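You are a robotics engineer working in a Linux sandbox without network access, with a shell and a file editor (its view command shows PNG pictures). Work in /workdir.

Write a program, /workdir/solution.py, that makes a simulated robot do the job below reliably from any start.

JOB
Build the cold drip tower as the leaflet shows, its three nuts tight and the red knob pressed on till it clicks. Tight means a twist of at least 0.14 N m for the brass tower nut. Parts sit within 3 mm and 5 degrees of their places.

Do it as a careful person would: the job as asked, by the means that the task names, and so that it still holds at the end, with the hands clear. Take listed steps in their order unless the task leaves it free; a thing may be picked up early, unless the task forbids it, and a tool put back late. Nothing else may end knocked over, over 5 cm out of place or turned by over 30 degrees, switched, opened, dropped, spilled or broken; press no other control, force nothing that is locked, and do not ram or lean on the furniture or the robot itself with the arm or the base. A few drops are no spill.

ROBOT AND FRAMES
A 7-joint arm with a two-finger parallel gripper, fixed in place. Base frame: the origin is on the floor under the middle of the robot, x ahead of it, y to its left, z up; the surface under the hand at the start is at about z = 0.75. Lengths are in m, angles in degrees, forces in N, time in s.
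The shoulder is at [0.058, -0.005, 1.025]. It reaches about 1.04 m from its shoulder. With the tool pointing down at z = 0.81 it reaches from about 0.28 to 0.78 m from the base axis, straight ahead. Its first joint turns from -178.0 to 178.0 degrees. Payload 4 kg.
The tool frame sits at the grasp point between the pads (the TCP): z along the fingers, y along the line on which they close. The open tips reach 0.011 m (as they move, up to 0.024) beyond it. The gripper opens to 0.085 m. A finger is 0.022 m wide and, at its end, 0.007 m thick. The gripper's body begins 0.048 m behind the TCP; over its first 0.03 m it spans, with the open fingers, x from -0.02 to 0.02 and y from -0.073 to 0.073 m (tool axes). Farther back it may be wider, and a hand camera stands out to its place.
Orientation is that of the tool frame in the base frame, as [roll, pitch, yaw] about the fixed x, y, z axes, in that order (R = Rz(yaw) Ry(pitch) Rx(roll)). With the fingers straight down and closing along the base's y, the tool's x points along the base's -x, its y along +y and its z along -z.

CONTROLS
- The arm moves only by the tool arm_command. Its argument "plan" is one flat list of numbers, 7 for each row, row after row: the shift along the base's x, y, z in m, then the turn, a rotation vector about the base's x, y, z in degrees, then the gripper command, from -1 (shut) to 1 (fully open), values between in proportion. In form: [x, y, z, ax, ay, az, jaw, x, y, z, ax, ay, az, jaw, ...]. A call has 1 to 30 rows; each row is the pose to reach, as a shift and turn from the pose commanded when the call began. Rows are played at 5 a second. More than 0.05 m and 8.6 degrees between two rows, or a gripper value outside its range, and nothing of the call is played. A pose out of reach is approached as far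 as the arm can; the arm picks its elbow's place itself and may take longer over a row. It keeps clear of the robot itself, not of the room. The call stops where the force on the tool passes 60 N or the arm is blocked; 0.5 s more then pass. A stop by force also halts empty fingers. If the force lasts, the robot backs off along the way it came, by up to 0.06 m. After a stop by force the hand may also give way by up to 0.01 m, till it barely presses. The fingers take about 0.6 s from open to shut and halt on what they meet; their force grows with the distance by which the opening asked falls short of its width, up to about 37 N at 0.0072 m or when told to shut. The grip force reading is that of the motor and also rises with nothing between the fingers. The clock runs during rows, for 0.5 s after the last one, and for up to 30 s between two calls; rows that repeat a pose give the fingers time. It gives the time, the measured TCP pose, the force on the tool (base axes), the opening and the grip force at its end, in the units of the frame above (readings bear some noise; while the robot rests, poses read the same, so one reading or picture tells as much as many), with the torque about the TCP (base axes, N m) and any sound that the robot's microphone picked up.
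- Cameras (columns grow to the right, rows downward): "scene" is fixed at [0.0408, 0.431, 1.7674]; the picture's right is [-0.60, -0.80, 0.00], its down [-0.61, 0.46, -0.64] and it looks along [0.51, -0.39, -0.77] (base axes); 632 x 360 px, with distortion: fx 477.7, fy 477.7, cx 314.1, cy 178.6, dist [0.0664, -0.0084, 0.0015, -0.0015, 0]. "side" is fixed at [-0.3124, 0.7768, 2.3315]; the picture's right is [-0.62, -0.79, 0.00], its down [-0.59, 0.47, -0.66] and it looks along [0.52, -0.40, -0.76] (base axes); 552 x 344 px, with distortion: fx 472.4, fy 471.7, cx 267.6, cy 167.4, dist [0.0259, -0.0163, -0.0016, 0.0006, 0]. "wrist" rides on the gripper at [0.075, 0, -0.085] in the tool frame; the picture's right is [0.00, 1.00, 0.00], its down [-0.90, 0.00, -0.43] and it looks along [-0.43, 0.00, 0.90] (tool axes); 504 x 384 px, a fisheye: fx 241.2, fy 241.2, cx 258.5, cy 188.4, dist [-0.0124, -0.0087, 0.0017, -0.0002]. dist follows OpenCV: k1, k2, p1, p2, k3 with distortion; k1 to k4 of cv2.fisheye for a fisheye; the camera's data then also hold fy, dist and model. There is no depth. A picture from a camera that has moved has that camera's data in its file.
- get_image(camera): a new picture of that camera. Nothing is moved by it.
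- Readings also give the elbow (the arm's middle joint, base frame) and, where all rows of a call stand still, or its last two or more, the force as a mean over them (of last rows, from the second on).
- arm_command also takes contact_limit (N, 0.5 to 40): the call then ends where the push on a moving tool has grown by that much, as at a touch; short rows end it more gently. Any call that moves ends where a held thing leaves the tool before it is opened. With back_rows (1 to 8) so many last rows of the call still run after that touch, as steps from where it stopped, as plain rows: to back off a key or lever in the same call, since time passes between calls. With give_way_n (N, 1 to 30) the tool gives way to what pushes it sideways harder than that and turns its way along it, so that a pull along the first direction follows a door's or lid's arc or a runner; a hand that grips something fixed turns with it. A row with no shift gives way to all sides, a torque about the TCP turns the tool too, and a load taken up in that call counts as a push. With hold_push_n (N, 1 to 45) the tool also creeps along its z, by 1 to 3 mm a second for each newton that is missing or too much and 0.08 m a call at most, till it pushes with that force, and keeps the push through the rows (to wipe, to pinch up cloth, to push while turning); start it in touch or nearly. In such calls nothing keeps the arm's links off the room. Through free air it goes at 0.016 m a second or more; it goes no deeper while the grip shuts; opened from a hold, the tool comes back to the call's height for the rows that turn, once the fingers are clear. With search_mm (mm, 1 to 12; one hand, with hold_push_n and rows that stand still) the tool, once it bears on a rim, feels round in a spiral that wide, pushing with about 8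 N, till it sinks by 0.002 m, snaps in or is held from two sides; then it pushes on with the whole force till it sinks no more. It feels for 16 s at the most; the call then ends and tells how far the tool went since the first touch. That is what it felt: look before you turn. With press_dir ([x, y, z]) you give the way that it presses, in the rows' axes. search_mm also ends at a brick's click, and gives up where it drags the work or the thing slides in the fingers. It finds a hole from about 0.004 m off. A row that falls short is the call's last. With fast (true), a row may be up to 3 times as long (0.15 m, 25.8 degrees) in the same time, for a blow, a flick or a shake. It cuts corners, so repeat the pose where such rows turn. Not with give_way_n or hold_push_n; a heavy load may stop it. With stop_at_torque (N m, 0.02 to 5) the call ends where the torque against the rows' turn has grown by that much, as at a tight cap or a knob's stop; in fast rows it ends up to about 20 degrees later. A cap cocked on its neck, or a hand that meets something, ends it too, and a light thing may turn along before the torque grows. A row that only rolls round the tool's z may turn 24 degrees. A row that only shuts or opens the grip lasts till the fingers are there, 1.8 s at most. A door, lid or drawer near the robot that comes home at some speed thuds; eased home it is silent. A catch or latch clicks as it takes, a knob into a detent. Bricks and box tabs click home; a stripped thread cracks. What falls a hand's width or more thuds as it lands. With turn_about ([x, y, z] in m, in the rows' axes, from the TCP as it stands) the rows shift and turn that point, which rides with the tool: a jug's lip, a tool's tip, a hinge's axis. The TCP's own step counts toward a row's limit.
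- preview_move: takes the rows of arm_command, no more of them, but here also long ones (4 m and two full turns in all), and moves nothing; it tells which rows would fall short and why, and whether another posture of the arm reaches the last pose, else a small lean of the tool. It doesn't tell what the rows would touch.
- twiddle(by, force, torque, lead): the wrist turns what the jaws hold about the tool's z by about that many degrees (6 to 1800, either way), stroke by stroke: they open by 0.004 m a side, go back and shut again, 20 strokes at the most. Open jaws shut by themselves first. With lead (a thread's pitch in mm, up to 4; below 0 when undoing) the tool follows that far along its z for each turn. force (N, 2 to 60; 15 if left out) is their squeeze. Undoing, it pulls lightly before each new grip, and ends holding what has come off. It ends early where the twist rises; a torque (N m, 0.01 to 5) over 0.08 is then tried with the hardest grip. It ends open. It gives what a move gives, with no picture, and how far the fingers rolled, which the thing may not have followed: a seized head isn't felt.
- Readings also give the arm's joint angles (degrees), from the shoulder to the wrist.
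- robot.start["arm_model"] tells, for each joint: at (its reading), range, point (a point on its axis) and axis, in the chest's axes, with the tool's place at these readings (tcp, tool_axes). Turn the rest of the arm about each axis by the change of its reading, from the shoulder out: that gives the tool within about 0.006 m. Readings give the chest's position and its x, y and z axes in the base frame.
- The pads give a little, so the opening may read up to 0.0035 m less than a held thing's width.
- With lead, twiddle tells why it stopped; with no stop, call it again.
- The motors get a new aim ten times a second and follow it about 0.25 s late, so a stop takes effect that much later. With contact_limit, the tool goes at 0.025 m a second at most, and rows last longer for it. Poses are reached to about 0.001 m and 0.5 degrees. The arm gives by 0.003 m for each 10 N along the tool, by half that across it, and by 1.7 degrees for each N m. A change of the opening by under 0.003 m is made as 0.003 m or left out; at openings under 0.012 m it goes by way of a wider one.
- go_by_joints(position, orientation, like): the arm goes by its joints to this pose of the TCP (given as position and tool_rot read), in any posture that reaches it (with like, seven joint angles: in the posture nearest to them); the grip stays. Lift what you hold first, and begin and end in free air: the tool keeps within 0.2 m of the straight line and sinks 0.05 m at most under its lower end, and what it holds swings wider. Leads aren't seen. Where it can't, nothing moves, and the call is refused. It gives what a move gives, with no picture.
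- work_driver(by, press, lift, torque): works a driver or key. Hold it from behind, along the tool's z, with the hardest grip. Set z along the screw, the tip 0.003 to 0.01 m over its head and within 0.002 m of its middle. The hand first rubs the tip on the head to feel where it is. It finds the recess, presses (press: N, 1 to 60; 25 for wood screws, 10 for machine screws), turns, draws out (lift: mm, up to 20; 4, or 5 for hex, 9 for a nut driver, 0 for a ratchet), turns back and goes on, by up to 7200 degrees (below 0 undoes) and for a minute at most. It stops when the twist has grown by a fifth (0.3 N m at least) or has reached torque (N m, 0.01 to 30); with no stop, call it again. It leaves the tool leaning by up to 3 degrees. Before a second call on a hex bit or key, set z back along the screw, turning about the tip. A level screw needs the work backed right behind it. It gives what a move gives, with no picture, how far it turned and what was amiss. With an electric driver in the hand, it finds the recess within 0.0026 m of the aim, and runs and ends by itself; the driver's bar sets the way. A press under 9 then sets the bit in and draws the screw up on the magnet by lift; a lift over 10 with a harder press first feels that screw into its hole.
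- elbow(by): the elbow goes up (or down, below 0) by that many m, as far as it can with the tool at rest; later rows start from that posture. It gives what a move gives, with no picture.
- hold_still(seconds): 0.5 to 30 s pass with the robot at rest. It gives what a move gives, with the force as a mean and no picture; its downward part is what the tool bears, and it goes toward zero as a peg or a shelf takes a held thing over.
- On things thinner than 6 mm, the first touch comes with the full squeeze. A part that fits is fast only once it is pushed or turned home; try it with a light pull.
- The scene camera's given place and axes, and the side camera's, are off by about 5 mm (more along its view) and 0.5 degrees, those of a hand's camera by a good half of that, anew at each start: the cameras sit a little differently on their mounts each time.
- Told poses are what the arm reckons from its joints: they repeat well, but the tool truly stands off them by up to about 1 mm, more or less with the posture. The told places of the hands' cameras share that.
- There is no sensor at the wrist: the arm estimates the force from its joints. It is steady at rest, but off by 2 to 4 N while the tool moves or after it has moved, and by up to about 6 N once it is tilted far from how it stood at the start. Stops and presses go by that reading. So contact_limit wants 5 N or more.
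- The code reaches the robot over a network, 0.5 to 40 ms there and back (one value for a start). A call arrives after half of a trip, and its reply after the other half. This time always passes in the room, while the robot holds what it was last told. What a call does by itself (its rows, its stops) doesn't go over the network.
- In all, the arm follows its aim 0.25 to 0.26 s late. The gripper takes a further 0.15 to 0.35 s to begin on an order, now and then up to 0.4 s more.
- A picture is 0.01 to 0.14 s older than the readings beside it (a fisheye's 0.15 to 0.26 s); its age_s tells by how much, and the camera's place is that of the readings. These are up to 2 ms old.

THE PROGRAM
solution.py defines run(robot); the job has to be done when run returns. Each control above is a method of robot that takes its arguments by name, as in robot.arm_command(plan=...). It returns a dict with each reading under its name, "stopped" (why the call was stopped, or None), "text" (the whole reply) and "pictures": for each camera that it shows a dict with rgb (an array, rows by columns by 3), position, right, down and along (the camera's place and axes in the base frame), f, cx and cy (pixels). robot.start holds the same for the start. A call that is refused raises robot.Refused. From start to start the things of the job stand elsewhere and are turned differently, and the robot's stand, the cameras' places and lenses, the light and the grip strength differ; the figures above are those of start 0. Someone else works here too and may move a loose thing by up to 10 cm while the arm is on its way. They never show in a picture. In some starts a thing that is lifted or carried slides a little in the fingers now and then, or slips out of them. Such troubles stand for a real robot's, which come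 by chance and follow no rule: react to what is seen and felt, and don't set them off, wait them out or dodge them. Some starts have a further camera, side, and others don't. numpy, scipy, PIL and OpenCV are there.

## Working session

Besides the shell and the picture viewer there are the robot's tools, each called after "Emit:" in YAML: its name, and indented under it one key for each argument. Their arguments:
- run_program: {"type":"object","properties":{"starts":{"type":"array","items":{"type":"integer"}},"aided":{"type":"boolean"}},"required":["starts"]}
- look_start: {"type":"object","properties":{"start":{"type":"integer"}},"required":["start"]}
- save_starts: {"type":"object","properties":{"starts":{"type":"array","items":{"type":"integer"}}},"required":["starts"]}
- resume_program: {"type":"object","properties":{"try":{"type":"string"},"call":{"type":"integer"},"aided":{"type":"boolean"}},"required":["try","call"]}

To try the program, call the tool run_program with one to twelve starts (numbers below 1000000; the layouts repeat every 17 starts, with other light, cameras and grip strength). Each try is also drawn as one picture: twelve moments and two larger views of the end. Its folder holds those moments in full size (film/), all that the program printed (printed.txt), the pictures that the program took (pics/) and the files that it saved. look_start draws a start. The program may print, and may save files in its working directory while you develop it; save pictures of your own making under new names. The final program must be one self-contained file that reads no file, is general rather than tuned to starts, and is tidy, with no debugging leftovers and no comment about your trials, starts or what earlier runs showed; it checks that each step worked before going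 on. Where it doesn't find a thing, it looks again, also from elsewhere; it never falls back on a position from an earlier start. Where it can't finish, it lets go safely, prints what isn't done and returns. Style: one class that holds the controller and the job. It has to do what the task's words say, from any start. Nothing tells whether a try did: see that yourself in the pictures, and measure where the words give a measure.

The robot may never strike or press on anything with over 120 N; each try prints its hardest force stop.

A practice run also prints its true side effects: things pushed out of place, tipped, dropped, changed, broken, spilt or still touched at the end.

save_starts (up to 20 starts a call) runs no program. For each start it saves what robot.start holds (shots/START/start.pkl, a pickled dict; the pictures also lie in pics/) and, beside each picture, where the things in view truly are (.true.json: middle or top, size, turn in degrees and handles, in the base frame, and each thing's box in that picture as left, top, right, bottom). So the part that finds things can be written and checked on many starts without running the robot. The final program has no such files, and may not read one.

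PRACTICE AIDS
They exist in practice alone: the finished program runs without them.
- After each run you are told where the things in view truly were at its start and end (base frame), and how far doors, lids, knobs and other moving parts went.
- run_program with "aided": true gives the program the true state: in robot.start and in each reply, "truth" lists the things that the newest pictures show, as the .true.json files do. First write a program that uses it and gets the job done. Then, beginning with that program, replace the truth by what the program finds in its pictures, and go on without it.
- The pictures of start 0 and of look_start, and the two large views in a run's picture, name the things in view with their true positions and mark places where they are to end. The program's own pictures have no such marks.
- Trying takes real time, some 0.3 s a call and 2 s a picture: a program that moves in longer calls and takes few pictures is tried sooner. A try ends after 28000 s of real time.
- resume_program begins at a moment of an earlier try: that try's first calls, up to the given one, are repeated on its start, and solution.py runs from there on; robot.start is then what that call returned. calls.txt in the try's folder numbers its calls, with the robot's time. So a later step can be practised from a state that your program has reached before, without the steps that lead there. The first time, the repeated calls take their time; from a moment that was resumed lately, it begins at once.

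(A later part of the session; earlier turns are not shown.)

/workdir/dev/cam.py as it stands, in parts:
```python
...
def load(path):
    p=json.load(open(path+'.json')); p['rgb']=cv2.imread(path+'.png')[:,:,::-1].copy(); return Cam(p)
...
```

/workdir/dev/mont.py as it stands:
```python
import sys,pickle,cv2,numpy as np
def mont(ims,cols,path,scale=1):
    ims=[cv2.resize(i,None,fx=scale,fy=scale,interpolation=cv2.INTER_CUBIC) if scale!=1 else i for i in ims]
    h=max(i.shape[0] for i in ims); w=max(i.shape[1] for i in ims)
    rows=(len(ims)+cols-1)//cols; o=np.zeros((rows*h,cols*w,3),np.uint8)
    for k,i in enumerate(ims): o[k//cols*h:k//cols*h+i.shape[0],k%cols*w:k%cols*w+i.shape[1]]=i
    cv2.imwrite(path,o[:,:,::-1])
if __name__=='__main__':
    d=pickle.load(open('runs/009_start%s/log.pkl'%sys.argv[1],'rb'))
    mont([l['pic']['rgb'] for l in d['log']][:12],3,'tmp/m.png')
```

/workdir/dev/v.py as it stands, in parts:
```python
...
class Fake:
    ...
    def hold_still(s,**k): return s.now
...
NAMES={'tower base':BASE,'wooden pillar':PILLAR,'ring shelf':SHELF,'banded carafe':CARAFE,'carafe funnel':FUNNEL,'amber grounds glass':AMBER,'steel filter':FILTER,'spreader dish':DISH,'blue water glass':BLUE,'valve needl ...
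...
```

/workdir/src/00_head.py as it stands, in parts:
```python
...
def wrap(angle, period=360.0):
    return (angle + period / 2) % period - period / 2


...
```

```bash
cd /workdir && cat > solution.py <<'E'
import numpy as np
def run(robot):
    def show(tag, r):
        print(tag, r['clock'], r['position'], 'open', r['opening'], 'grip', r['grasp_force'], 'F', r['ft_force'], r.get('heard'), r.get('stopped'),
              [(t['centre'], t.get('tilt'), t['yaw']) for t in r.get('truth') or [] if 'amber' in t['name']])
    show('start', robot.start)
    jaw = 2 * 0.064 / 0.085 - 1
    r = robot.arm_command(plan=[0, 0, 0, 0, 0, 0, jaw] * 2); show('open', r)
    show('still', robot.hold_still(seconds=0.5))
E
cat src/36_fallen.py src/35_survey.py
```

```text
    # ------------------------------------------------------------------ finding what has fallen

    def changed_places(self, overview):
        """Where the fixed camera's picture differs most from all that it showed before the mishap."""
        change = np.min([np.linalg.norm(overview - other, axis=2) for other in (self.first.overview, *self.before)], 0)
        camera = self.robot.start["pictures"]["scene"]
        rays = (MAP + UP * (TABLE + 0.01) - camera["position"]) @ axes_of(camera)
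        flat = rays[..., :2] / rays[..., 2:]
        flat *= 1 + camera["dist"][0] * span(flat)[..., None] ** 2
        pixels = flat * camera["f"] + (camera["cx"], camera["cy"])
        likely = cv2.GaussianBlur(lookup(np.float32(np.minimum(change, 0.4)), pixels), (0, 0), 4) * self.top
        likely *= (likely > LEAST_CHANGE) & (self.first.bare > 0)
        if self.upset:
            likely *= np.clip(1.2 - span(MAP - self.upset.p) / FALL_RANGE, 0.3, 1)
        self.paint(likely, self.columns([self.base, self.rack]), 0, 0)
        self.paint(likely, [(*self.base.p[:2], 0, 0)], 0.04, 0)
        return [MAP[cell] for cell in self.peaks(likely.copy(), 5, 0.05) if likely[cell] > 0]

    def sweep(self, part, spot, views, floor, tilt, headings=None):
        """A part that rests at this tilt on this floor, in the place near a spot and with the heading that fit best."""
        size = int((np.hypot(part.radius, part.height / 2) + 0.012) / MM)
        if headings is None:
            headings = np.arange(0, 360 if 0 < tilt < 180 else 120 if part.three_armed else 1, 250 // size)
        things = [resting(part, spot, floor, tilt, heading) for heading in headings]
        middle, outline = middle_of(things[0]), own_outline(things[0])
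        p, R = np.array([thing.p for thing in things]), np.array([thing.R for thing in things])
        steps = np.arange(-size - SWEEP_REACH, size + SWEEP_REACH + 1) * MM
        plane = middle + np.stack(np.meshgrid(steps, steps, [0.0]), -1)[:, :, 0]
        total, count = np.zeros((len(things), 2 * SWEEP_REACH + 1, 2 * SWEEP_REACH + 1)), np.full(len(things), 6)
        for view in views:
            pixels = project(view, plane)
            field = edge_field(lookup(view.image, pixels), lookup(view.mask, pixels, cv2.INTER_NEAREST) == 2)
            points, _, _, facing = trace(view, outline, p, R)
            rays = np.array([points, points + 0.1 * MM * outline[:, 3:6] @ np.swapaxes(R, 1, 2)]) - view.eye
            here, ahead = view.eye - middle + rays * (middle - view.eye)[2] / rays[..., 2:]
            cells = np.clip(np.round(here / MM).astype(int) + size, 0, 2 * size)
            waves = level(2 * bearing(ahead - here) + 180)[..., :2] * facing[..., None]
            for i in range(len(things)):
                figure = np.zeros((2 * size + 1, 2 * size + 1, 2), np.float32)
                np.add.at(figure, (cells[i, :, 1], cells[i, :, 0]), waves[i])
                total[i] += cv2.matchTemplate(field, cv2.GaussianBlur(figure, (0, 0), 0.7), cv2.TM_CCORR)
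            count += facing.sum(1)
        best, row, column = np.unravel_index((total / count[:, None, None]).argmax(), total.shape)
        things[best].p += np.array([column - SWEEP_REACH, row - SWEEP_REACH, 0]) * MM
        self.fit([[things[best]]], views, ON_TABLE)
        return things[best]

    def leaning(self, thing, views):
        """The same thing fitted at any height and slant, by ever finer random steps about its middle."""
        thing, chance = Record(**vars(thing)), np.random.default_rng(0)
        for scale in np.geomspace(3, 0.3, 6):
            motions = np.vstack([np.zeros(6), chance.normal(0, scale, (200, 6)) @ ANY_WAY])
            motions[:, :3] -= np.cross(np.radians(motions[:, 3:]), middle_of(thing) - thing.p)
            displace([thing], motions[self.agreement([thing], views, motions).argmax()])
        self.fit([[thing]], views, ANY_WAY)
        thing.p = thing.p + UP * max(TABLE - floor_of(thing), 0)
        return thing

    def has_strayed(self, thing):
        """Whether no part of this kind stood at its place at first."""
        return all(span(first.p - middle_of(thing)) > 8 * MM for first in self.first.things if first.kind is thing.kind)

    def is_foreign(self, thing):
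        """Whether it is at a place that something other than a part of the tower has taken up from the first."""
        return not lookup(self.first.bare, cell_of(middle_of(thing))[None, None], cv2.INTER_NEAREST).item()

    def readings(self, part, spot, views):
        """Each way in which a part may rest near a spot, on the table, the rack or the base, with its merit.

        It counts against a reading if it runs along edges that were there from the first and are not the part's own."""
        floors = [TABLE] + [TABLE + thing.kind.solids[0, 3] for thing in (self.rack, self.base)
                            if span(thing.p - spot) < thing.kind.radius + SWEEP_REACH * MM]
        columns, found = self.columns(), []
        for floor, tilt in itertools.product(floors, (0, *part.tilts)):
            flat = self.sweep(part, spot, views, floor, tilt)
            touches = any(np.any(span(columns - own) < columns[:, 2] + own[2]) for own in columns_of(flat))
            if touches or floor == TABLE:
                found.append((flat, -UPTURNED_ALLOWANCE * (tilt == 180)))
            if touches:
                found.append((self.leaning(flat, views), LEANING_DOUBT))
        for thing, doubt in found:
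            x, y, z = middle_of(thing)
            if self.has_strayed(thing):
                doubt += 1.5 * max(self.agreement([thing], self.nearest(self.first.views, spot))[0] - 0.2, 0)
            thing.merit = self.merit(thing, views) - doubt
            inside = (span(columns[:, :2] - (x, y)) < columns[:, 2]) & (z < columns[:, 3] + 2 * MM)
            if not inside.any() and not self.is_foreign(thing):
                yield thing

    def look_for(self, parts, spot):
        """Looks closely at a spot for any of these parts; a sure find is noted, and an unsure one is returned."""
        views = self.views_round(spot, max(part.height for part in parts))
        for view in views:
            for pixel in project(view, self.rack.p + RACK.outline[:, :3] @ self.rack.R.T):
                cv2.circle(view.mask, pixel.round().astype(int).tolist(), 2, 1, -1)
        found = [thing for part in parts for thing in self.readings(part, spot, views)] if len(views) > 1 else []
        found = [thing for thing in found if thing.merit > max(
            thing.kind.least_merit, FALLEN_MERIT - 0.1 * (tilt_of(thing) < 2))]
        found = sorted(found, key=lambda thing: -thing.merit)[:1]
        self.things += [thing for thing in found if thing.merit > SURE_MERIT]
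        return [thing for thing in found if thing.merit <= SURE_MERIT]

    def look_again(self, thing):
        self.forget(thing)
        return [] if self.is_foreign(thing) else self.look_for([thing.kind], middle_of(thing))

    def look_in_seat(self, fallen):
        """Looks whether a part that fell over its place in the tower sits in it; a nut would still be loose."""
        task = self.steps_left()[0]
        goal = self.seat_of(task)
        if fallen.kind is task.kind and task.kind not in (NUT, KNOB) and span(fallen.p - goal.p) < 0.04:
            thing, views = thing_at(task.kind, goal.p, goal.R), [self.look_down_on(self.base.p)]
            self.align([thing], views, 2 * MM)
            if self.merit(thing, views) > FALLEN_MERIT:
                thing.placed = True
                self.things.append(thing)

    def find_fallen(self, overview):
        """Looks again at the stray parts, then for those that are missing wherever the table has changed.

        A part that was dropped and seems to stand again may yet turn out to lie."""
        doubtful = [thing for thing in self.things if thing.stray and not thing.placed]
        if self.upset and self.upset.kind in ON_THE_TABLE and self.upset.kind.tilts:
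            doubtful += [thing for thing in self.loose(self.upset.kind) if not thing.stray and self.has_strayed(thing)]
        unsure = sum(map(self.look_again, doubtful), [])
        if self.upset and self.missing(self.upset.kind):
            self.look_in_seat(self.upset)
        spots = self.changed_places(overview)
        if self.upset:
            spots.insert(2, middle_of(self.upset))
        for spot in spots:
            wanted = list(filter(self.missing, [PILLAR, NEEDLE, *ON_THE_TABLE]))
            if wanted:
                unsure += self.look_for(wanted, spot)
        for thing in sorted(unsure, key=lambda thing: -thing.merit):
            apart = all(span(middle_of(thing) - middle_of(other)) > 0.015 for other in self.things)
            if apart and self.missing(thing.kind):
                self.things.append(thing)
        if self.upset and self.missing(self.upset.kind):
            raise RuntimeError("the %s that fell is not to be seen" % self.upset.kind.name)
        self.upset = None

    # ------------------------------------------------------------------ finding the parts

    def loose(self, part):
        return [thing for thing in self.things if thing.kind is part and not thing.placed]

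    def tower(self):
        return [thing for thing in self.things if thing.placed]

    def forget(self, lost):
        self.things = [thing for thing in self.things if thing is not lost]

    def tour(self, poses):
        """Views from those of these poses (place, heading, lean) that the arm can take, higher up if need be."""
        views = []
        for p, heading, lean in poses:
            q, usable = self.inverse(p + np.outer([0, 0.05, 0.1, 0.15], UP), aim(np.full(4, heading), lean))
            usable &= self.clearance(q, self.load_shape(), self.columns()) > 0.03
            if usable.any():
                self.travel(q[usable.argmax()])
                views.append(self.look())
                self.overviews.append(self.overview())
        return views

    def arc(self, distance, headings, lean):
        """Views of the table from places at this distance from the robot."""
        places = at_height(self.shoulder, 1.08) + distance * level(headings)
        return self.tour([(p, heading, lean) for p, heading in zip(places, headings)])

    def missing(self, part):
        return part.count - sum(thing.kind is part for thing in self.things)

    def find_tower(self, views):
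        """Finds the base, near its last place or anywhere else; whatever has been built on it goes with it."""
        others, tower, self.things = self.things, self.tower(), []
        self.find([BASE], views, 1)
        found, self.things = self.things, others
        if not tower:
            if not found:
                raise RuntimeError("the base is not to be seen")
            self.things = tower = found
            self.base, self.base.placed = found[0], True
        best = -1, None, None
        for guess in [Record(**vars(self.base)), *found]:
            self.put_tower(guess.p, guess.R)
            near = self.nearest(views, guess.p, 3)
            best = max(best, (self.align(tower, near, 10 * MM), self.base.p, self.base.R), key=lambda entry: entry[0])
        self.put_tower(*best[1:])
        if best[0] < LEAST_MERIT / 2:
            raise RuntimeError("the tower is not to be seen")

    def put_tower(self, p, R):
        displace(self.tower(), np.r_[p - self.base.p, 0, 0, wrap(bearing(R[:, 0]) - bearing(self.base.R[:, 0]), 120)])

    def views_of_tower(self):
        heading = bearing(self.base.p - self.shoulder)
        over = at_height(self.base.p - 0.12 * level(heading), self.tower_top() + 0.07)
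        return self.tour([(over + side * level(heading + 90), heading, 10) for side in (-0.1, 0, 0.1)])

    def views_round(self, spot, height):
        """Close, slanting views of a spot from three sides; one that is far off is seen from the near side only."""
        ahead, over = bearing(spot - self.shoulder), at_height(spot, TABLE + height + 0.07)
        views = self.tour([(over + 0.03 * level(ahead + side), ahead + side, 0) for side in (-110, 0, 110)])
        aslant = [(over - 0.15 * level(ahead + side), ahead + side, 35) for side in (-45, 45, 0)]
        return views + self.tour(aslant[:(0, 2, 2, 3)[3 - len(views)]])

    def find_rack(self, views):
        """Finds the rack by its six pillars, and by the needle at one of its ends."""
        spots = np.array([thing.p for thing in self.loose(PILLAR)])
        if len(spots) < PILLAR.count or span(spots - spots.mean(0)).max() > 0.065:
            raise RuntimeError("the rack is not to be seen")
        middle = spots.mean(0)
        ends = middle + np.outer([NEEDLE_SPOT, -NEEDLE_SPOT], np.linalg.svd(spots - middle)[2][0])
        needle = max((self.fitted(NEEDLE, end, views) for end in ends), key=lambda thing: thing.merit)
        self.rack = thing_at(RACK, at_height(middle, TABLE), turn(UP * bearing(needle.p - middle)))

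    def follow_rack(self, views):
        """Finds the rack again near its last place, since a part that falls on it may shift it."""
        near, headings = self.nearest(views, self.rack.p, 4), bearing(self.rack.R[:, 0]) + np.arange(-30, 31, 1.5)
        found = self.sweep(RACK, self.rack.p, near, TABLE, 0, headings)
        if self.agreement([found], near)[0] > CLOSE_MERIT:
            self.rack.p, self.rack.R = found.p, found.R

    def holder(self):
        return self.rack.p + NEEDLE_SPOT * self.rack.R[:, 0]

    def survey(self):
        """Looks over the whole table, from other places each time, and finds all that is not in the tower yet."""
        offset, lean = (0, 12, -10, 6, -14)[self.surveys % 5], (25, 15, 30)[self.surveys % 3]
        self.surveys, self.overviews = self.surveys + 1, []
        self.set_jaws(FULL_WIDTH)
        views, fresh = self.arc(0.37, np.arange(-105, 76, 30) + offset, lean), not self.first
        self.find_tower(views)
        self.fit([self.tower()], views, ON_TABLE, (6, 4, 3, 2, 1.5), calibrate=fresh)
        self.map_table(views)
        views += self.arc(0.51, bearing(self.base.p - self.shoulder) + np.arange(60, -61, -20) + offset, lean)
        self.things = [thing for thing in self.things if thing.placed or thing.stray]
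        self.fit([self.tower()], views, ON_TABLE, (6, 4, 3, 2, 1.5), calibrate=fresh)
        self.map_table(views)
        if self.rack:
            self.follow_rack(views)
        self.find([PILLAR], views, span(MAP - self.rack.p) < 0.08 if self.rack else self.top)
        if not self.rack:
            self.find_rack(views)
            views += self.views_round(self.rack.p, 0.09)
        if self.missing(NEEDLE):
            needle = self.fitted(NEEDLE, self.holder(), views)
            if needle.merit > NEEDLE.least_merit:
                self.things.append(needle)
        self.things.append(self.rack)
        for parts in LOOKALIKES:
            self.find(parts, views, self.top)
        apart = [[thing] for thing in self.things if not thing.placed and thing is not self.rack]
        self.fit([self.tower(), *apart], views, ON_TABLE, (3, 2, 1.5, 1.25), calibrate=fresh)
        self.map_table(views)
        overview = np.median(self.overviews, 0)
        if fresh:
            edges = [Record(**{**vars(view), "image": None}) for view in views]
            self.first = Record(views=edges, overview=overview, bare=self.bare & self.top, things=[])
        else:
            self.find_fallen(overview)
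        self.first.things += [Record(**vars(thing)) for thing in self.things if not thing.stray]
        self.paint(self.first.bare, self.columns(), 0.012)
```

Emit:
resume_program:
  try: "043_start64"
  call: 469
  aided: true

```text
start 64: the program ran to its end; ended at 728 s after 2 calls; force stops 0; side effects: none; picture: runs/045_start64/film.png
truly, at the start (base frame, m): tower base middle [0.487, -0.002, 0.877], turned 0.0 degrees; wooden pillar middle [0.423, 0.268, 0.81], turned -78.0 degrees; wooden pillar middle [0.474, 0.279, 0.81], turned -78.0 degrees; wooden pillar middle [0.433, 0.219, 0.81], turned -78.0 degrees; ring shelf middle [0.398, 0.429, 0.756], turned -98.0 degrees; wooden pillar middle [0.484, 0.23, 0.81], turned -78.0 degrees; wooden pillar middle [0.443, 0.17, 0.81], turned -78.0 degrees; wooden pillar middle [0.494, 0.181, 0.81], turned -78.0 degrees; ring shelf middle [0.792, 0.229, 0.756], turned 21.0 degrees; banded carafe middle [0.731, -0.12, 0.785], turned -57.0 degrees; carafe funnel middle [0.564, -0.205, 0.758], turned -97.0 degrees; amber grounds glass middle [0.466, -0.27, 0.781], turned 125.0 degrees; steel filter middle [0.554, -0.483, 0.777], turned 108.0 degrees; spreader dish middle [0.573, -0.344, 0.757], turned 30.0 degrees; blue water glass middle [0.696, -0.427, 0.789], turned -74.0 degrees; valve needle middle [0.479, 0.129, 0.812], turned -78.0 degrees
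truly, at the end (base frame, m): tower base middle [0.488, -0.003, 0.877], turned -3.0 degrees; wooden pillar middle [0.54, -0.037, 0.816], turned -18.0 degrees; wooden pillar middle [0.432, -0.032, 0.816], turned -38.0 degrees; wooden pillar middle [0.491, 0.058, 0.816], turned -101.0 degrees; ring shelf middle [0.474, -0.011, 0.872], turned 117.0 degrees; wooden pillar middle [0.484, 0.229, 0.81], turned -78.0 degrees; wooden pillar middle [0.444, 0.17, 0.81], turned -78.0 degrees; wooden pillar middle [0.494, 0.18, 0.81], turned -78.0 degrees; ring shelf middle [0.792, 0.229, 0.756], turned 21.0 degrees; banded carafe middle [0.489, -0.003, 0.801], turned 96.0 degrees; carafe funnel middle [0.488, -0.004, 0.838], turned -48.0 degrees; amber grounds glass middle [0.51, -0.022, 0.909], turned -101.0 degrees; steel filter middle [0.554, -0.483, 0.777], turned 108.0 degrees; spreader dish middle [0.573, -0.344, 0.757], turned 30.0 degrees; blue water glass middle [0.696, -0.427, 0.789], turned -74.0 degrees; valve needle middle [0.479, 0.128, 0.812], turned -78.0 degrees
start 725.8 [0.4917, -0.004, 0.9244] open 0.0562 grip 44.8 F [-0.3, 0.7, 0.1] None None [([0.489, -0.003, 0.896], 0, 88.0)]
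open 727.2 [0.4917, -0.0041, 0.9244] open 0.0648 grip 0.1 F [0.1, 0.4, 1.3] None None [([0.51, -0.022, 0.909], 0, -101.0)]
still 728.2 [0.4917, -0.0041, 0.9244] open 0.0648 grip 0.1 F [0.0, 0.3, 1.2] None None [([0.51, -0.022, 0.909], 0, -101.0)]
```

```bash
cd /workdir && cat > solution.py <<'E'
import numpy as np
def run(robot):
    def show(tag, r):
        print(tag, r['clock'], r['position'], 'open', r['opening'], 'grip', r['grasp_force'], 'F', r['ft_force'], 'M', r['moment'], r.get('heard'), r.get('stopped'),
              [(t['centre'], t.get('tilt'), t['yaw']) for t in r.get('truth') or [] if 'amber' in t['name']])
    show('start', robot.start)
    for _ in range(4): show('still', robot.hold_still(seconds=0.7))
    jaw = 2 * 0.064 / 0.085 - 1
    r = robot.arm_command(plan=[0, 0, 0, 0, 0, 0, jaw] * 2); show('open', r)
    show('still', robot.hold_still(seconds=0.5))
E
```

```text
(no output)
```

Emit:
resume_program:
  try: "043_start64"
  call: 469
  aided: true

```text
start 64: the program ran to its end; ended at 733 s after 6 calls; force stops 0; side effects: none; picture: runs/046_start64/film.png
truly, at the start (base frame, m): tower base middle [0.487, -0.002, 0.877], turned 0.0 degrees; wooden pillar middle [0.423, 0.268, 0.81], turned -78.0 degrees; wooden pillar middle [0.474, 0.279, 0.81], turned -78.0 degrees; wooden pillar middle [0.433, 0.219, 0.81], turned -78.0 degrees; ring shelf middle [0.398, 0.429, 0.756], turned -98.0 degrees; wooden pillar middle [0.484, 0.23, 0.81], turned -78.0 degrees; wooden pillar middle [0.443, 0.17, 0.81], turned -78.0 degrees; wooden pillar middle [0.494, 0.181, 0.81], turned -78.0 degrees; ring shelf middle [0.792, 0.229, 0.756], turned 21.0 degrees; banded carafe middle [0.731, -0.12, 0.785], turned -57.0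 degrees; carafe funnel middle [0.564, -0.205, 0.758], turned -97.0 degrees; amber grounds glass middle [0.466, -0.27, 0.781], turned 125.0 degrees; steel filter middle [0.554, -0.483, 0.777], turned 108.0 degrees; spreader dish middle [0.573, -0.344, 0.757], turned 30.0 degrees; blue water glass middle [0.696, -0.427, 0.789], turned -74.0 degrees; valve needle middle [0.479, 0.129, 0.812], turned -78.0 degrees
truly, at the end (base frame, m): tower base middle [0.488, -0.003, 0.877], turned -3.0 degrees; wooden pillar middle [0.54, -0.038, 0.816], turned -27.0 degrees; wooden pillar middle [0.433, -0.032, 0.816], turned -33.0 degrees; wooden pillar middle [0.491, 0.058, 0.816], turned -102.0 degrees; ring shelf middle [0.475, -0.011, 0.872], turned 117.0 degrees; wooden pillar middle [0.484, 0.229, 0.81], turned -78.0 degrees; wooden pillar middle [0.444, 0.17, 0.81], turned -78.0 degrees; wooden pillar middle [0.494, 0.18, 0.81], turned -78.0 degrees; ring shelf middle [0.792, 0.229, 0.756], turned 21.0 degrees; banded carafe middle [0.489, -0.003, 0.801], turned 96.0 degrees; carafe funnel middle [0.488, -0.004, 0.837], turned -48.0 degrees; amber grounds glass middle [0.489, -0.005, 0.895], turned 136.0 degrees; steel filter middle [0.554, -0.483, 0.777], turned 108.0 degrees; spreader dish middle [0.573, -0.344, 0.757], turned 30.0 degrees; blue water glass middle [0.696, -0.427, 0.789], turned -74.0 degrees; valve needle middle [0.479, 0.128, 0.812], turned -78.0 degrees
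start 725.8 [0.4917, -0.0041, 0.9243] open 0.0562 grip 44.7 F [-0.3, 0.7, 0.1] M [-0.16, -0.2, 0.22] None None [([0.489, -0.003, 0.896], 0, 88.0)]
still 727.1 [0.4917, -0.0041, 0.9243] open 0.0562 grip 45.3 F [-0.4, 0.5, -0.1] M [-0.12, -0.2, 0.21] None None [([0.489, -0.003, 0.896], 0, 88.0)]
still 728.3 [0.4917, -0.0041, 0.9243] open 0.0562 grip 44.5 F [-0.2, 0.8, 0.0] M [-0.17, -0.19, 0.22] None None [([0.489, -0.003, 0.896], 0, 88.0)]
still 729.6 [0.4917, -0.0041, 0.9243] open 0.0562 grip 44.7 F [-0.2, 0.8, 0.0] M [-0.17, -0.19, 0.22] None None [([0.489, -0.003, 0.896], 0, 88.0)]
still 730.8 [0.4917, -0.0041, 0.9243] open 0.0562 grip 45.0 F [-0.2, 0.7, 0.0] M [-0.15, -0.2, 0.22] None None [([0.489, -0.003, 0.896], 0, 88.0)]
open 732.1 [0.4917, -0.0041, 0.9243] open 0.0648 grip 0.1 F [-0.1, 0.8, 0.7] M [-0.16, -0.18, 0.22] None None [([0.489, -0.005, 0.895], 0, 136.0)]
still 733.2 [0.4917, -0.0041, 0.9243] open 0.0648 grip 0.0 F [-0.3, 0.7, 0.7] M [-0.14, -0.22, 0.22] None None [([0.489, -0.005, 0.895], 0, 136.0)]
```

```bash
cd /workdir && ls runs | tr '\n' ' ' | cut -c1-3000; echo; ls runs/*/log.pks | wc -l; cat > dev/t86.py <<'E'
from v import *
RN={v.name:k for k,v in NAMES.items()}
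def logs(r):
    f=open('/workdir/runs/%s/log.pks'%r,'rb')
    try:
        while True:
            l=pickle.load(f); l.pop('pic'); yield l
    except Exception: return
for f in sorted(glob.glob('/workdir/runs/*/log.pks')):
    r=f.split('/')[-2]; prev=None; out=[]
    for l in logs(r):
        if prev is not None:
            h=[t for t in prev['things'] if t[4]]; h2=[t for t in l['things'] if t[4]]
            if h and not h2 and h[0][0] in ('carafe','funnel','amber glass','filter','dish','blue glass'):
                a=[t for t in prev['truth'] if t['name']==RN[h[0][0]]]; b=[t for t in l['truth'] if t['name']==RN[h[0][0]]]
                if a and b and np.hypot(*(np.array(a[0]['centre'])-b[0]['centre'])[:2])<.05:
                    d=(np.array(b[0]['centre'])-a[0]['centre'])*1e3
                    out.append('%s %+.0f° %.0f%s'%(h[0][0][:3],wrap(b[0]['yaw']-a[0]['yaw']),np.hypot(*d[:2]),'' if abs(d[2])<4 else '^'))
        prev=l
    print(r,' | '.join(out))
E
cd dev && python3 t86.py
```

```text
002_start0 003_start0 004_start0 005_start0 006_start0 007_start0 008_start0 008_start3 009_start0 009_start1 009_start2 009_start3 009_start4 009_start5 009_start6 009_start7 009_start8 010_start0 011_start0 012_start0 013_start0 014_start0 015_start0 016_start0 017_start0 018_start0 019_start0 020_start0 021_start0 021_start10 021_start11 021_start12 021_start13 021_start14 021_start15 021_start16 021_start17 021_start9 022_start1 022_start8 023_start18 023_start19 023_start20 023_start22 023_start24 023_start29 024_start21 024_start23 024_start25 024_start26 024_start27 024_start31 024_start34 024_start36 024_start46 025_start0 026_start40 026_start41 026_start43 026_start49 026_start53 026_start63 027_start28 027_start30 027_start33 027_start38 028_start35 028_start37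 029_start45 029_start47 030_start54 030_start55 030_start58 030_start62 030_start64 030_start67 031_start1 031_start2 032_start1 032_start2 033_start1 033_start3 033_start5 033_start8 034_start10 034_start4 034_start6 034_start9 035_start1 035_start12 035_start7 036_start13 036_start14 036_start2 036_start3 036_start5 036_start8 037_start69 037_start70 037_start71 038_start100 038_start101 038_start102 038_start103 038_start104 038_start105 039_start102 039_start104 039_start54 039_start64 040_start10 040_start102 040_start54 040_start64 041_start10 041_start104 041_start54 041_start64 042_start106 042_start107 042_start108 042_start109 042_start110 042_start111 042_start112 042_start113 042_start114 042_start115 042_start116 042_start117 043_start10 043_start104 043_start54 043_start64 044_start64 045_start64 046_start64 

20
024_start36 fun +0° 1^ | car +0° 1^ | fun +0° 1^
031_start1 
031_start2 
032_start1 
039_start102 car +0° 1 | fun +0° 0 | amb +0° 0 | fil +0° 1 | dis +0° 0 | blu +0° 0
039_start104 fun +0° 0^ | car +0° 0 | fun +1° 0 | amb +0° 0 | fil +0° 0 | dis +0° 1 | blu +0° 0
039_start54 car +0° 0 | fun -1° 0 | amb +0° 0 | fil +1° 1 | dis +0° 1 | blu +0° 0
039_start64 car +0° 1 | fun +0° 0 | amb +0° 1
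040_start10 car +0° 0 | fun +1° 0 | amb +0° 0 | fil -7° 0^ | dis +0° 0 | blu +1° 1
040_start102 car +0° 1 | fun +0° 0 | amb -1° 1 | fil +0° 0^ | dis +1° 0 | blu +1° 0
040_start54 car +0° 0 | fun +0° 1 | amb +0° 0 | fil -4° 1^ | dis -1° 0 | blu +0° 1
040_start64 car +0° 0 | fun +0° 0 | amb -1° 0
041_start10 car +0° 0 | fun +0° 1 | fun +0° 0 | amb +0° 0 | fil +0° 1 | dis -1° 1 | dis +0° 1 | blu +0° 1
041_start104 fun +0° 1^ | car +0° 0 | fun +0° 1 | fun +1° 0 | amb +0° 1 | fil +0° 0 | dis -1° 0 | dis +0° 0 | blu +0° 0
041_start54 car +0° 1 | fun +0° 0 | fun +1° 0 | amb +0° 0 | fil +0° 1 | dis +0° 0 | blu +0° 1
041_start64 car +0° 1^ | car +0° 0 | fun +0° 0 | fun +0° 0 | amb +0° 0 | fil +0° 1 | dis -1° 0 | dis +0° 0 | blu +0° 0
043_start10 car +0° 0 | fun -1° 5^ | fun +0° 0 | fun +1° 1 | amb +0° 1 | fil +0° 0 | dis +0° 7 | dis -1° 1^ | blu +0° 0
043_start104 fun +0° 0^ | car +0° 0 | fun +2° 4^ | fun +1° 1 | amb -1° 1 | fil -1° 0 | dis -1° 4 | dis -1° 1 | blu +0° 1
043_start54 car +0° 0 | fun +1° 4^ | amb +0° 0 | fil -1° 0 | dis +0° 4 | dis +1° 1 | blu +0° 0
043_start64 car +0° 0 | fun +0° 1 | fun +1° 0 | amb +171° 28^
```

```bash
cd /workdir && cat > solution.py <<'E'
import numpy as np
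def run(robot):
    def show(tag, r):
        print(tag, r['clock'], r['position'], 'open', r['opening'], 'grip', r['grasp_force'], 'F', r['ft_force'], 'M', r['moment'], r.get('heard'), r.get('stopped'),
              [(t['centre'], t.get('tilt'), t['yaw']) for t in r.get('truth') or [] if 'amber' in t['name']], [t['yaw'] for t in r.get('truth') or [] if 'pillar' in t['name']][:3])
    show('start', robot.start)
    for _ in range(4): show('down', robot.arm_command(plan=[0, 0, -0.0004, 0, 0, 0, -1] * 2))
    jaw = 2 * 0.064 / 0.085 - 1
    r = robot.arm_command(plan=[0, 0, 0, 0, 0, 0, jaw] * 2); show('open', r)
    show('still', robot.hold_still(seconds=0.5))
E
```

```text
(no output)
```

Emit:
resume_program:
  try: "043_start64"
  call: 469
  aided: true

```text
start 64: the program ran to its end; ended at 732 s after 6 calls; force stops 0; side effects: none; picture: runs/047_start64/film.png
truly, at the start (base frame, m): tower base middle [0.487, -0.002, 0.877], turned 0.0 degrees; wooden pillar middle [0.423, 0.268, 0.81], turned -78.0 degrees; wooden pillar middle [0.474, 0.279, 0.81], turned -78.0 degrees; wooden pillar middle [0.433, 0.219, 0.81], turned -78.0 degrees; ring shelf middle [0.398, 0.429, 0.756], turned -98.0 degrees; wooden pillar middle [0.484, 0.23, 0.81], turned -78.0 degrees; wooden pillar middle [0.443, 0.17, 0.81], turned -78.0 degrees; wooden pillar middle [0.494, 0.181, 0.81], turned -78.0 degrees; ring shelf middle [0.792, 0.229, 0.756], turned 21.0 degrees; banded carafe middle [0.731, -0.12, 0.785], turned -57.0 degrees; carafe funnel middle [0.564, -0.205, 0.758], turned -97.0 degrees; amber grounds glass middle [0.466, -0.27, 0.781], turned 125.0 degrees; steel filter middle [0.554, -0.483, 0.777], turned 108.0 degrees; spreader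 dish middle [0.573, -0.344, 0.757], turned 30.0 degrees; blue water glass middle [0.696, -0.427, 0.789], turned -74.0 degrees; valve needle middle [0.479, 0.129, 0.812], turned -78.0 degrees
truly, at the end (base frame, m): tower base middle [0.488, -0.003, 0.877], turned -3.0 degrees; wooden pillar middle [0.54, -0.036, 0.816], turned -23.0 degrees; wooden pillar middle [0.433, -0.032, 0.816], turned -40.0 degrees; wooden pillar middle [0.491, 0.058, 0.816], turned -100.0 degrees; ring shelf middle [0.475, -0.011, 0.872], turned 117.0 degrees; wooden pillar middle [0.484, 0.229, 0.81], turned -78.0 degrees; wooden pillar middle [0.444, 0.17, 0.81], turned -78.0 degrees; wooden pillar middle [0.494, 0.18, 0.81], turned -78.0 degrees; ring shelf middle [0.792, 0.229, 0.756], turned 21.0 degrees; banded carafe middle [0.489, -0.003, 0.801], turned 96.0 degrees; carafe funnel middle [0.488, -0.004, 0.838], turned -48.0 degrees; amber grounds glass middle [0.489, -0.003, 0.895], turned 88.0 degrees; steel filter middle [0.554, -0.483, 0.777], turned 108.0 degrees; spreader dish middle [0.573, -0.344, 0.757], turned 30.0 degrees; blue water glass middle [0.696, -0.427, 0.789], turned -74.0 degrees; valve needle middle [0.479, 0.128, 0.812], turned -78.0 degrees
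start 725.8 [0.4917, -0.0041, 0.9243] open 0.0562 grip 44.7 F [-0.3, 0.7, 0.1] M [-0.16, -0.2, 0.22] None None [([0.489, -0.003, 0.896], 0, 88.0)] [-23.0, -40.0, -100.0]
down 726.8 [0.4917, -0.0041, 0.9243] open 0.0562 grip 45.0 F [-0.3, 0.7, 0.0] M [-0.15, -0.2, 0.23] None None [([0.489, -0.003, 0.896], 0, 88.0)] [-23.0, -40.0, -100.0]
down 727.7 [0.4917, -0.0041, 0.9243] open 0.0562 grip 45.1 F [-0.2, 1.0, 0.0] M [-0.19, -0.2, 0.23] None None [([0.489, -0.003, 0.896], 0, 88.0)] [-23.0, -40.0, -100.0]
down 728.7 [0.4916, -0.0039, 0.923] open 0.0562 grip 44.8 F [0.1, 1.0, -1.5] M [-0.19, -0.16, 0.27] None None [([0.489, -0.003, 0.895], 0, 88.0)] [-23.0, -40.0, -100.0]
down 729.6 [0.4916, -0.0039, 0.9231] open 0.0562 grip 44.7 F [0.1, 1.2, -1.4] M [-0.23, -0.17, 0.28] None None [([0.489, -0.003, 0.895], 0, 88.0)] [-23.0, -40.0, -100.0]
open 731.0 [0.4916, -0.004, 0.9232] open 0.0648 grip 0.2 F [0.2, 1.1, -1.0] M [-0.22, -0.16, 0.27] None None [([0.489, -0.003, 0.895], 0, 88.0)] [-23.0, -40.0, -100.0]
still 732.0 [0.4916, -0.004, 0.9231] open 0.0648 grip 0.1 F [0.1, 1.4, -1.1] M [-0.26, -0.16, 0.27] None None [([0.489, -0.003, 0.895], 0, 88.0)] [-23.0, -40.0, -100.0]
```

```bash
cd /workdir && cp -r src old/src_043 && cat dev/ed.py && grep -h " CENTRE " runs/043_*/dev.txt | cut -c1-120 | head -40; cat src/40_plan.py
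```

```text
def sub(f,a,b,n=1):
    s=open(f).read(); assert s.count(a)>=1,(f,a); open(f,'w').write(s.replace(a,b) if n==0 else s.replace(a,b,n))
def between(f,a,b,new):
    s=open(f).read(); i=s.index(a); j=s.index(b,i) if b else len(s); open(f,'w').write(s[:i]+new+s[j:])
 245    CENTRE carafe [ 1.1 -0.6 -0. ] [ 0.2  0.  -0.2] [-0.2  0.1 -0.2] [-0.4  0.1 -0.1] [-0.4  0.1  0. ] [-0.5  0.1  0
 292    CENTRE funnel [0.2 0.3 0.1] [0.3 0.2 0.1] [-0.6  0.1  1.2] [ 0.4 -0.1  1.2] F [-0.1 -0.1 -0.4]
 327    CENTRE funnel [-0.4 -2.   0. ] [-0.4 -1.   0.3] [-0.2 -0.4  0.2] [-0.2 -0.1  1.4] F [-0.8 -0.6  0.4]
 540    CENTRE funnel [-0.  -2.6  0. ] [ 0.1 -0.   0.9] F [-0.5 -2.   1.2]
 645    CENTRE amber glass [-1.6 -0.2  0.4] [-1.2 -0.2  0.7] [-0.2  0.2  0.8] [-0.1  0.3  0.8] [0.2 0.5 0.8] [0.1 0.7 0.
 694    CENTRE filter [ 0.5 -0.4 -0.2] [-0.2  0.4 -0.1] [-0.1  0.3 -0.1] [-0.2  0.2 -0.1] [-0.2  0.3 -0.1] [-0.2  0.2 -0
 817    CENTRE dish [ 1.4 -0.9 -0.2] [ 0.4 -0.4  0.1] [ 0.3  0.4 -0.1] [ 0.2  0.3 -0.1] [-0.6  0.2  0.1] [-0.6  0.1  0.1
 845    CENTRE dish [ 0.9 -0.8  0.5] [0.2 0.4 1.2] F [ 0.3 -0.3 -0.6]
1164    CENTRE blue glass [ 0.4 -0.  -0.1] [-0.8  0.2  0. ] [ 0.8 -0.3  1.2] [ 0.7 -0.2  1.2] [-0.7  0.3  1. ] [-0.5  0.
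1242    CENTRE lid [ 0.  -0.3 -1. ] [ 0.  -0.3 -1. ] [ 0.  -0.2 -1. ] [ 0.  0. -1.] [ 0.   0.5 -0.9] [ 0.   0.3 -0.9] [-
 246    CENTRE carafe [ 0.8  0.2 -0.2] [ 0.5  0.3 -0.2] [-0.   0.5 -0. ] [-0.7  0.2 -0. ] [-0.8 -0.3 -0. ] [-1.1 -0.4 -0
 294    CENTRE funnel [-0.4  0.8  0.9] [-0.5 -0.6  1.5] [0.5 0.3 1.6] [-0.2 -0.5  1.4] [ 0.1 -0.   1.3] F [ 1.1 -0.7 -1.
 327    CENTRE funnel [1.9 2.3 0. ] [0.4 1.1 1.2] [ 0.5 -0.5  1.2] [-0.3  0.3  0.9] F [ 0.  -2.5 -0.2]
 639    CENTRE amber glass [-1.6  0.5 -0. ] [0.2 0.8 1.3] [-0.6  0.2  0.8] [ 0.5 -0.1  1.8] [ 0.5 -0.   1.7] F [ 0.4 -0.
 682    CENTRE filter [ 1.3 -0.1 -0.6] [ 0.9 -0.2 -0.7] [ 0.3 -0.1 -0.7] [-0.3  0.3 -0.7] [-0.7  0.5 -0.6] [-0.7  0.5 -0
 730    CENTRE dish [1.4 0.  1. ] [1.  0.1 1.1] [0.6 0.2 1.1] [-1.1 -0.4 -0.4] [-0.9 -0.3 -0.4] [-0.5  0.3 -0.3] [ 0.  -
 765    CENTRE dish [ 0.4 -0.6 -2.3] [-0.3 -0.3 -2.4] [ 0.2  0.6 -2.4] [-0.1  1.  -1.7] [ 0.2 -0.9 -1.5] [ 0.2 -0.7 -1.6
1096    CENTRE blue glass [ 1.1 -0.3 -0.5] [ 0.8 -0.4 -0.4] [-0.5  0.3 -0.3] [-0.6  0.3 -0.3] [-0.7  0.3 -0.4] [-0.8  0.
1172    CENTRE lid [ 0.8 -0.1 -0.6] [ 0.6  0.  -0.6] [-0.  -0.1 -0.5] [ 0.  -0.1 -0.5] [ 0.  -0.1 -0.5] [-0.1  0.1 -0.5]
 213    CENTRE carafe [ 0.  -0.3 -0.3] [ 0.1 -0.3 -0.3] [ 0.1 -0.3 -0.3] [-0.1  0.5 -0.5] [-1.   1.3 -0.3] [-0.1  0.1 -0
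 261    CENTRE funnel [ 0.4 -1.2 -0.4] [-0.2 -0.2 -0.3] [-0.2 -0.1 -0.3] [-0.1  0.3 -0.4] [-0.1  0.8 -0.4] [-0.2 -0.1 -0
 563    CENTRE amber glass [-1.4  0.3  0.8] [-0.5  0.1  2.1] [-0.7  0.2  1.8] [ 0.  -0.5  2. ] F [ 0.1  2.1 -0.3]
 607    CENTRE filter [ 1.6 -0.7 -0.1] [ 0.8 -0.3 -0.1] [ 0.8 -0.3 -0.1] [-0.3 -0.2 -0.2] [-0.7  0.5 -0.4] [-0.9  0.8 -0
 652    CENTRE dish [ 0.9 -0.2 -0. ] [ 0.6 -0.  -0. ] [ 0.6 -0.  -0. ] [ 0.4 -0.1 -0. ] [-0.2  0.  -0.1] [-0.7  0.  -0.1
 684    CENTRE dish [ 1.6 -0.9  0.4] [ 0.4 -0.1  0.4] [ 0.2 -0.2  0.4] [-0.2  0.3  0.3] [0.1 0.1 0.3] [0.1 0.1 0.3] [0. 
 989    CENTRE blue glass [-0.1 -0.5 -0.1] [-0.1 -0.2 -0.1] [-0.1 -0.2 -0.1] [-0.1  0.2  0.1] [-0.2  0.   0.1] [-0.3  0.
1063    CENTRE lid [ 1.1 -0.7 -0.3] [ 0.4 -0.1 -0.2] [-0.   0.2 -0.3] [-0.   0.2 -0.3] [ 0.1  0.2 -0.3] [-1.2  0.4 -0.3]
 180    CENTRE carafe [ 0.8 -0.2  0.3] [-0.1  0.7  1. ] [-0.9 -0.4  0.7] [ 0.8 -0.4  0.4] [0.  0.5 1.4] F [-0.6  0.8 -1.
 229    CENTRE funnel [ 1.4  1.  -0. ] [-0.6 -0.6  1. ] [-0.3 -0.5  1. ] [0.5 0.3 1. ] [0.5 0.2 1.1] [-0.3  0.1  0.8] F 
 515    CENTRE funnel [0.7 3.1 0. ] [-0.1  1.1  1.1] [0.4 0.3 0.9] [-0.3 -0.3  0.9] F [-0.1  0.1  0.8]
 725    CENTRE amber glass [ 0.2 -1.4  0.6] [0.2 0.3 1.2] F [-0.3  0.7  0.1]

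    # ------------------------------------------------------------------ choosing grips and places

    def steps_left(self):
        wanted, placed = [task.kind.name for task in STEPS], [thing.kind.name for thing in self.tower()]
        return [task for i, task in enumerate(STEPS) if wanted[:i + 1].count(wanted[i]) > placed.count(wanted[i])]

    def tower_top(self):
        return max(columns_of(thing)[:, 3].max() for thing in self.tower())

    def seat_of(self, task):
        """Where the task's part is to end as the tower stands now, and how high over that it clears the tower."""
        support = max((thing for thing in self.tower() if thing.kind is task.on), key=lambda thing: thing.p[2])
        p = support.p if task.rod is None else self.base.p + self.base.R @ self.rods[task.rod]
        return place(at_height(p, task.seat), self.base.R, self.tower_top() + 0.012 - task.seat, task.entry, support,
                     [support] * (task.kind is FILTER))

    @staticmethod
    def spot_for(part, p, R, slack=0.0):
        """A place for a part on the table or in the rack."""
        if part.stands_at > TABLE and p[2] > TABLE + 5 * MM and R[2, 2] > 0.99:
            return place(p, R, 0.055, p[2] + 0.028)
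        return place(p, R, part.height - part.grip_height + 0.04, slack=slack)

    def stations(self, part, spot, grips, spare, columns, watched=False):
        """For each grip, the best turn of the hand about a part at this spot, for a way straight down to it.

        For a part that is watched, nothing should stand between it and the camera."""
        turns = spot.R @ turn(np.outer(part.turns, UP))
        p = np.vstack([spot.p + UP * spot.slack + turns @ grip.p for grip in grips])
        R = np.vstack([turns @ grip.R for grip in grips])
        low, usable = self.inverse(p, R)
        high, agility = low, self.agility(low)
        for height in np.linspace(0, spot.rise, int(spot.rise / 0.06) + 2)[1:]:
            high, good = self.inverse(p + UP * height, R, high)
            usable, agility = usable & good, np.minimum(agility, self.agility(high))
        gap = np.where(usable & (agility > 0.7 * LEAST_AGILITY), 0.012, -1.0)
        for width in (min(part.width + spare, FULL_WIDTH), part.width):
            free = gap > -0.005
            if free.any():
                gap[free] = np.minimum(gap[free], self.clearance(low[free], hand_shape(width), columns, True))
        merit, free, liked = gap.copy(), gap > LEAST_GAP, 0
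        if watched and free.any():
            blind = self.clearance(low[free], SIGHT_LINE, columns) < 0
            merit[free] -= 0.8 * blind * (gap[free] - LEAST_GAP)
            liked = (0, 0, 45, -45)[self.surveys % 4]
        sideways = np.abs(wrap(bearing(R[:, :, 1]) + 90 - bearing(p - self.shoulder) - liked))
        merit -= 0.02 * MM * sideways + 0.2 * np.maximum(1.6 * LEAST_AGILITY - agility, 0)
        best = merit.reshape(len(grips), -1).argmax(1) + len(turns) * np.arange(len(grips))
        return [Record(p=p[i], R=R[i], q=high[i], rise=spot.rise, gap=gap[i], merit=merit[i], grip=grip)
                for i, grip in zip(best, grips)]

    def choose(self, things, grips, goal):
        """The thing and the hand's station over it that leave most room both there and at the goal, or None."""
        part, choices, columns = things[0].kind, [], self.columns(goal.around + things * (len(things) == 1))
        ends = self.stations(part, goal, grips, PLACE_SPARE, columns) if grips else []
        ends = [end for end in ends if end.gap > LEAST_GAP]
        for thing in things if ends else ():
            starts = self.stations(part, self.spot_for(part, thing.p, thing.R), [end.grip for end in ends], PICK_SPARE,
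                                   self.columns([thing]), watched=True)
            choices += [(min(start.merit, end.merit) + 0.2 * (start.merit + end.merit) - end.grip.cost, thing, start)
                        for start, end in zip(starts, ends) if start.gap > LEAST_GAP]
        return max(choices, key=lambda choice: choice[0])[1:] if choices else None

    def choose_move(self, thing, spot):
        """As choose, for a move to a spot; a part that lies is taken from the side, a pillar by either end."""
        if not lies(thing):
            return self.choose([thing], grips_for(thing.kind, (0, 15, 30, 45, 60)), spot)
        choice = self.choose([thing], grips_from_side(thing, spot), spot)
        if choice or thing.kind is not PILLAR:
            return choice
        thing.p, thing.R = thing.p + thing.R[:, 2] * PILLAR.height, thing.R * [1, -1, -1]
        return self.choose([thing], grips_from_side(thing, spot), spot)

    def space(self, columns):
        """For each cell of the map, how far the table is bare around it."""
        bare = self.bare & self.top
        self.paint(bare, columns, 0, 0)
        return cv2.distanceTransform(bare, cv2.DIST_L2, 5) * CELL

    def spots_for(self, thing, keep_clear):
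        """Places for a part where the table is bare and the hand has room all round, the best first.

        The needle stands only in its holder. A part that lies may have to be laid handier before it is stood up."""
        part, columns = thing.kind, self.columns([thing])
        columns[:, 2] += 0.25 * (columns[:, 3] - TABLE)
        merit = np.minimum(self.space([*columns, *keep_clear]) - part.radius, 0.06 + 0.04 * lies(thing))
        merit -= 0.4 * np.maximum(np.abs(span(MAP - self.shoulder) - 0.5) - 0.08, 0) + 0.01 * span(MAP - thing.p)
        spot = at_height(MAP[np.unravel_index(merit.argmax(), merit.shape)], TABLE)
        ahead = bearing(spot - self.shoulder)
        R = turn(UP * (bearing(thing.R[:, 0]) + ahead - bearing(thing.p - self.shoulder)))
        poses = [thing_at(part, at_height(self.holder(), part.stands_at) if part is NEEDLE else spot, R)]
        if lies(thing):
            poses += [resting(part, spot, TABLE, tilt, ahead + side)
                      for tilt in sorted({part.halfway, max(part.tilts)}) for side in (180, 130, -130, 90, -90)]
        return [self.spot_for(part, pose.p, pose.R, 4 * MM * lies(thing)) for pose in poses]

    def way_left(self, space):
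        """For each cell of the map, how far the base would have to go from there to stand near enough."""
        free = np.uint8(space > BASE.radius + 0.02)
        reached, left = free * (span(MAP - self.shoulder) < BASE_DISTANCE), np.zeros(free.shape, np.float32)
        for _ in range(40):
            left += 5 * CELL * (1 - reached)
            reached = cv2.dilate(reached, cv2.getStructuringElement(cv2.MORPH_ELLIPSE, (11, 11))) & free
        return left

    def hauls(self):
        """Straight drags by one of its rods that bring the base nearer, the best first."""
        space, found = self.space(columns_of(self.rack)), []
        left, lengths = self.way_left(space), np.arange(0.02, 0.25, 0.005)
        for rod, veer in itertools.product(bearing(self.base.R[:, 0]) + THIRDS, range(-60, 61, 10)):
            path = self.base.p + np.outer(lengths, level(rod + veer))
            width = BASE.radius + 0.008 + 0.3 * lengths * abs(np.sin(np.radians(veer)))
            blocked = np.maximum.accumulate(lookup(space, cell_of(path)[None])[0] < width)
            cost = lengths + 5 * lookup(left, cell_of(path)[None])[0] + 2 * blocked
            lane = np.c_[path[:, :2], width, 0 * width][:cost.argmin() + 1]
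            in_way = [thing for thing in self.things if thing.kind in ON_THE_TABLE and any(
                np.any(span(lane - column) < lane[:, 2] + column[2]) for column in columns_of(thing))]
            if cost.min() < 2:
                found.append(Record(rod=self.base.p + ROD_CIRCLE * level(rod), shift=path[cost.argmin()] - self.base.p,
                                    in_way=in_way, lane=lane + [0, 0, 0.04, 0],
                                    cost=cost.min() + 0.05 * len(in_way) + 0.5 * MM * abs(veer)))
        return sorted(found, key=lambda haul: haul.cost)

    def station_for_haul(self, haul):
        """Where to grip the rod so that the hand is free all the way, while the base swings in behind it."""
        others, own = self.columns([self.base, *haul.in_way]), columns_of(self.base)
        own = own[span(own - [*haul.rod[:2], 0, 0]) > MM]
        columns = [others - [*haul.shift[:2] * share, 0, 0] for share in np.linspace(0, 1, 6)]
        for angle in np.linspace(0, wrap(bearing(haul.shift) - bearing(haul.rod - self.base.p)), 4):
            columns.append(np.c_[(own[:, :2] - haul.rod[:2]) @ turn(UP * angle)[:2, :2].T + haul.rod[:2], own[:, 2:]])
        grips, R = grips_for(ROD, (60, 68, 55)), turn(UP * bearing(haul.shift))
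        starts = self.stations(ROD, place(haul.rod, R, 0.23), grips, ROD_SPARE, np.vstack(columns))
        ends = self.stations(ROD, place(haul.rod + haul.shift, R, 0.23), grips, ROD_SPARE, [])
        for start, end in zip(starts, ends):
            start.gap, start.merit = min(start.gap, end.gap), min(start.merit, end.merit)
        return max(starts, key=lambda station: station.merit - station.grip.cost)
```

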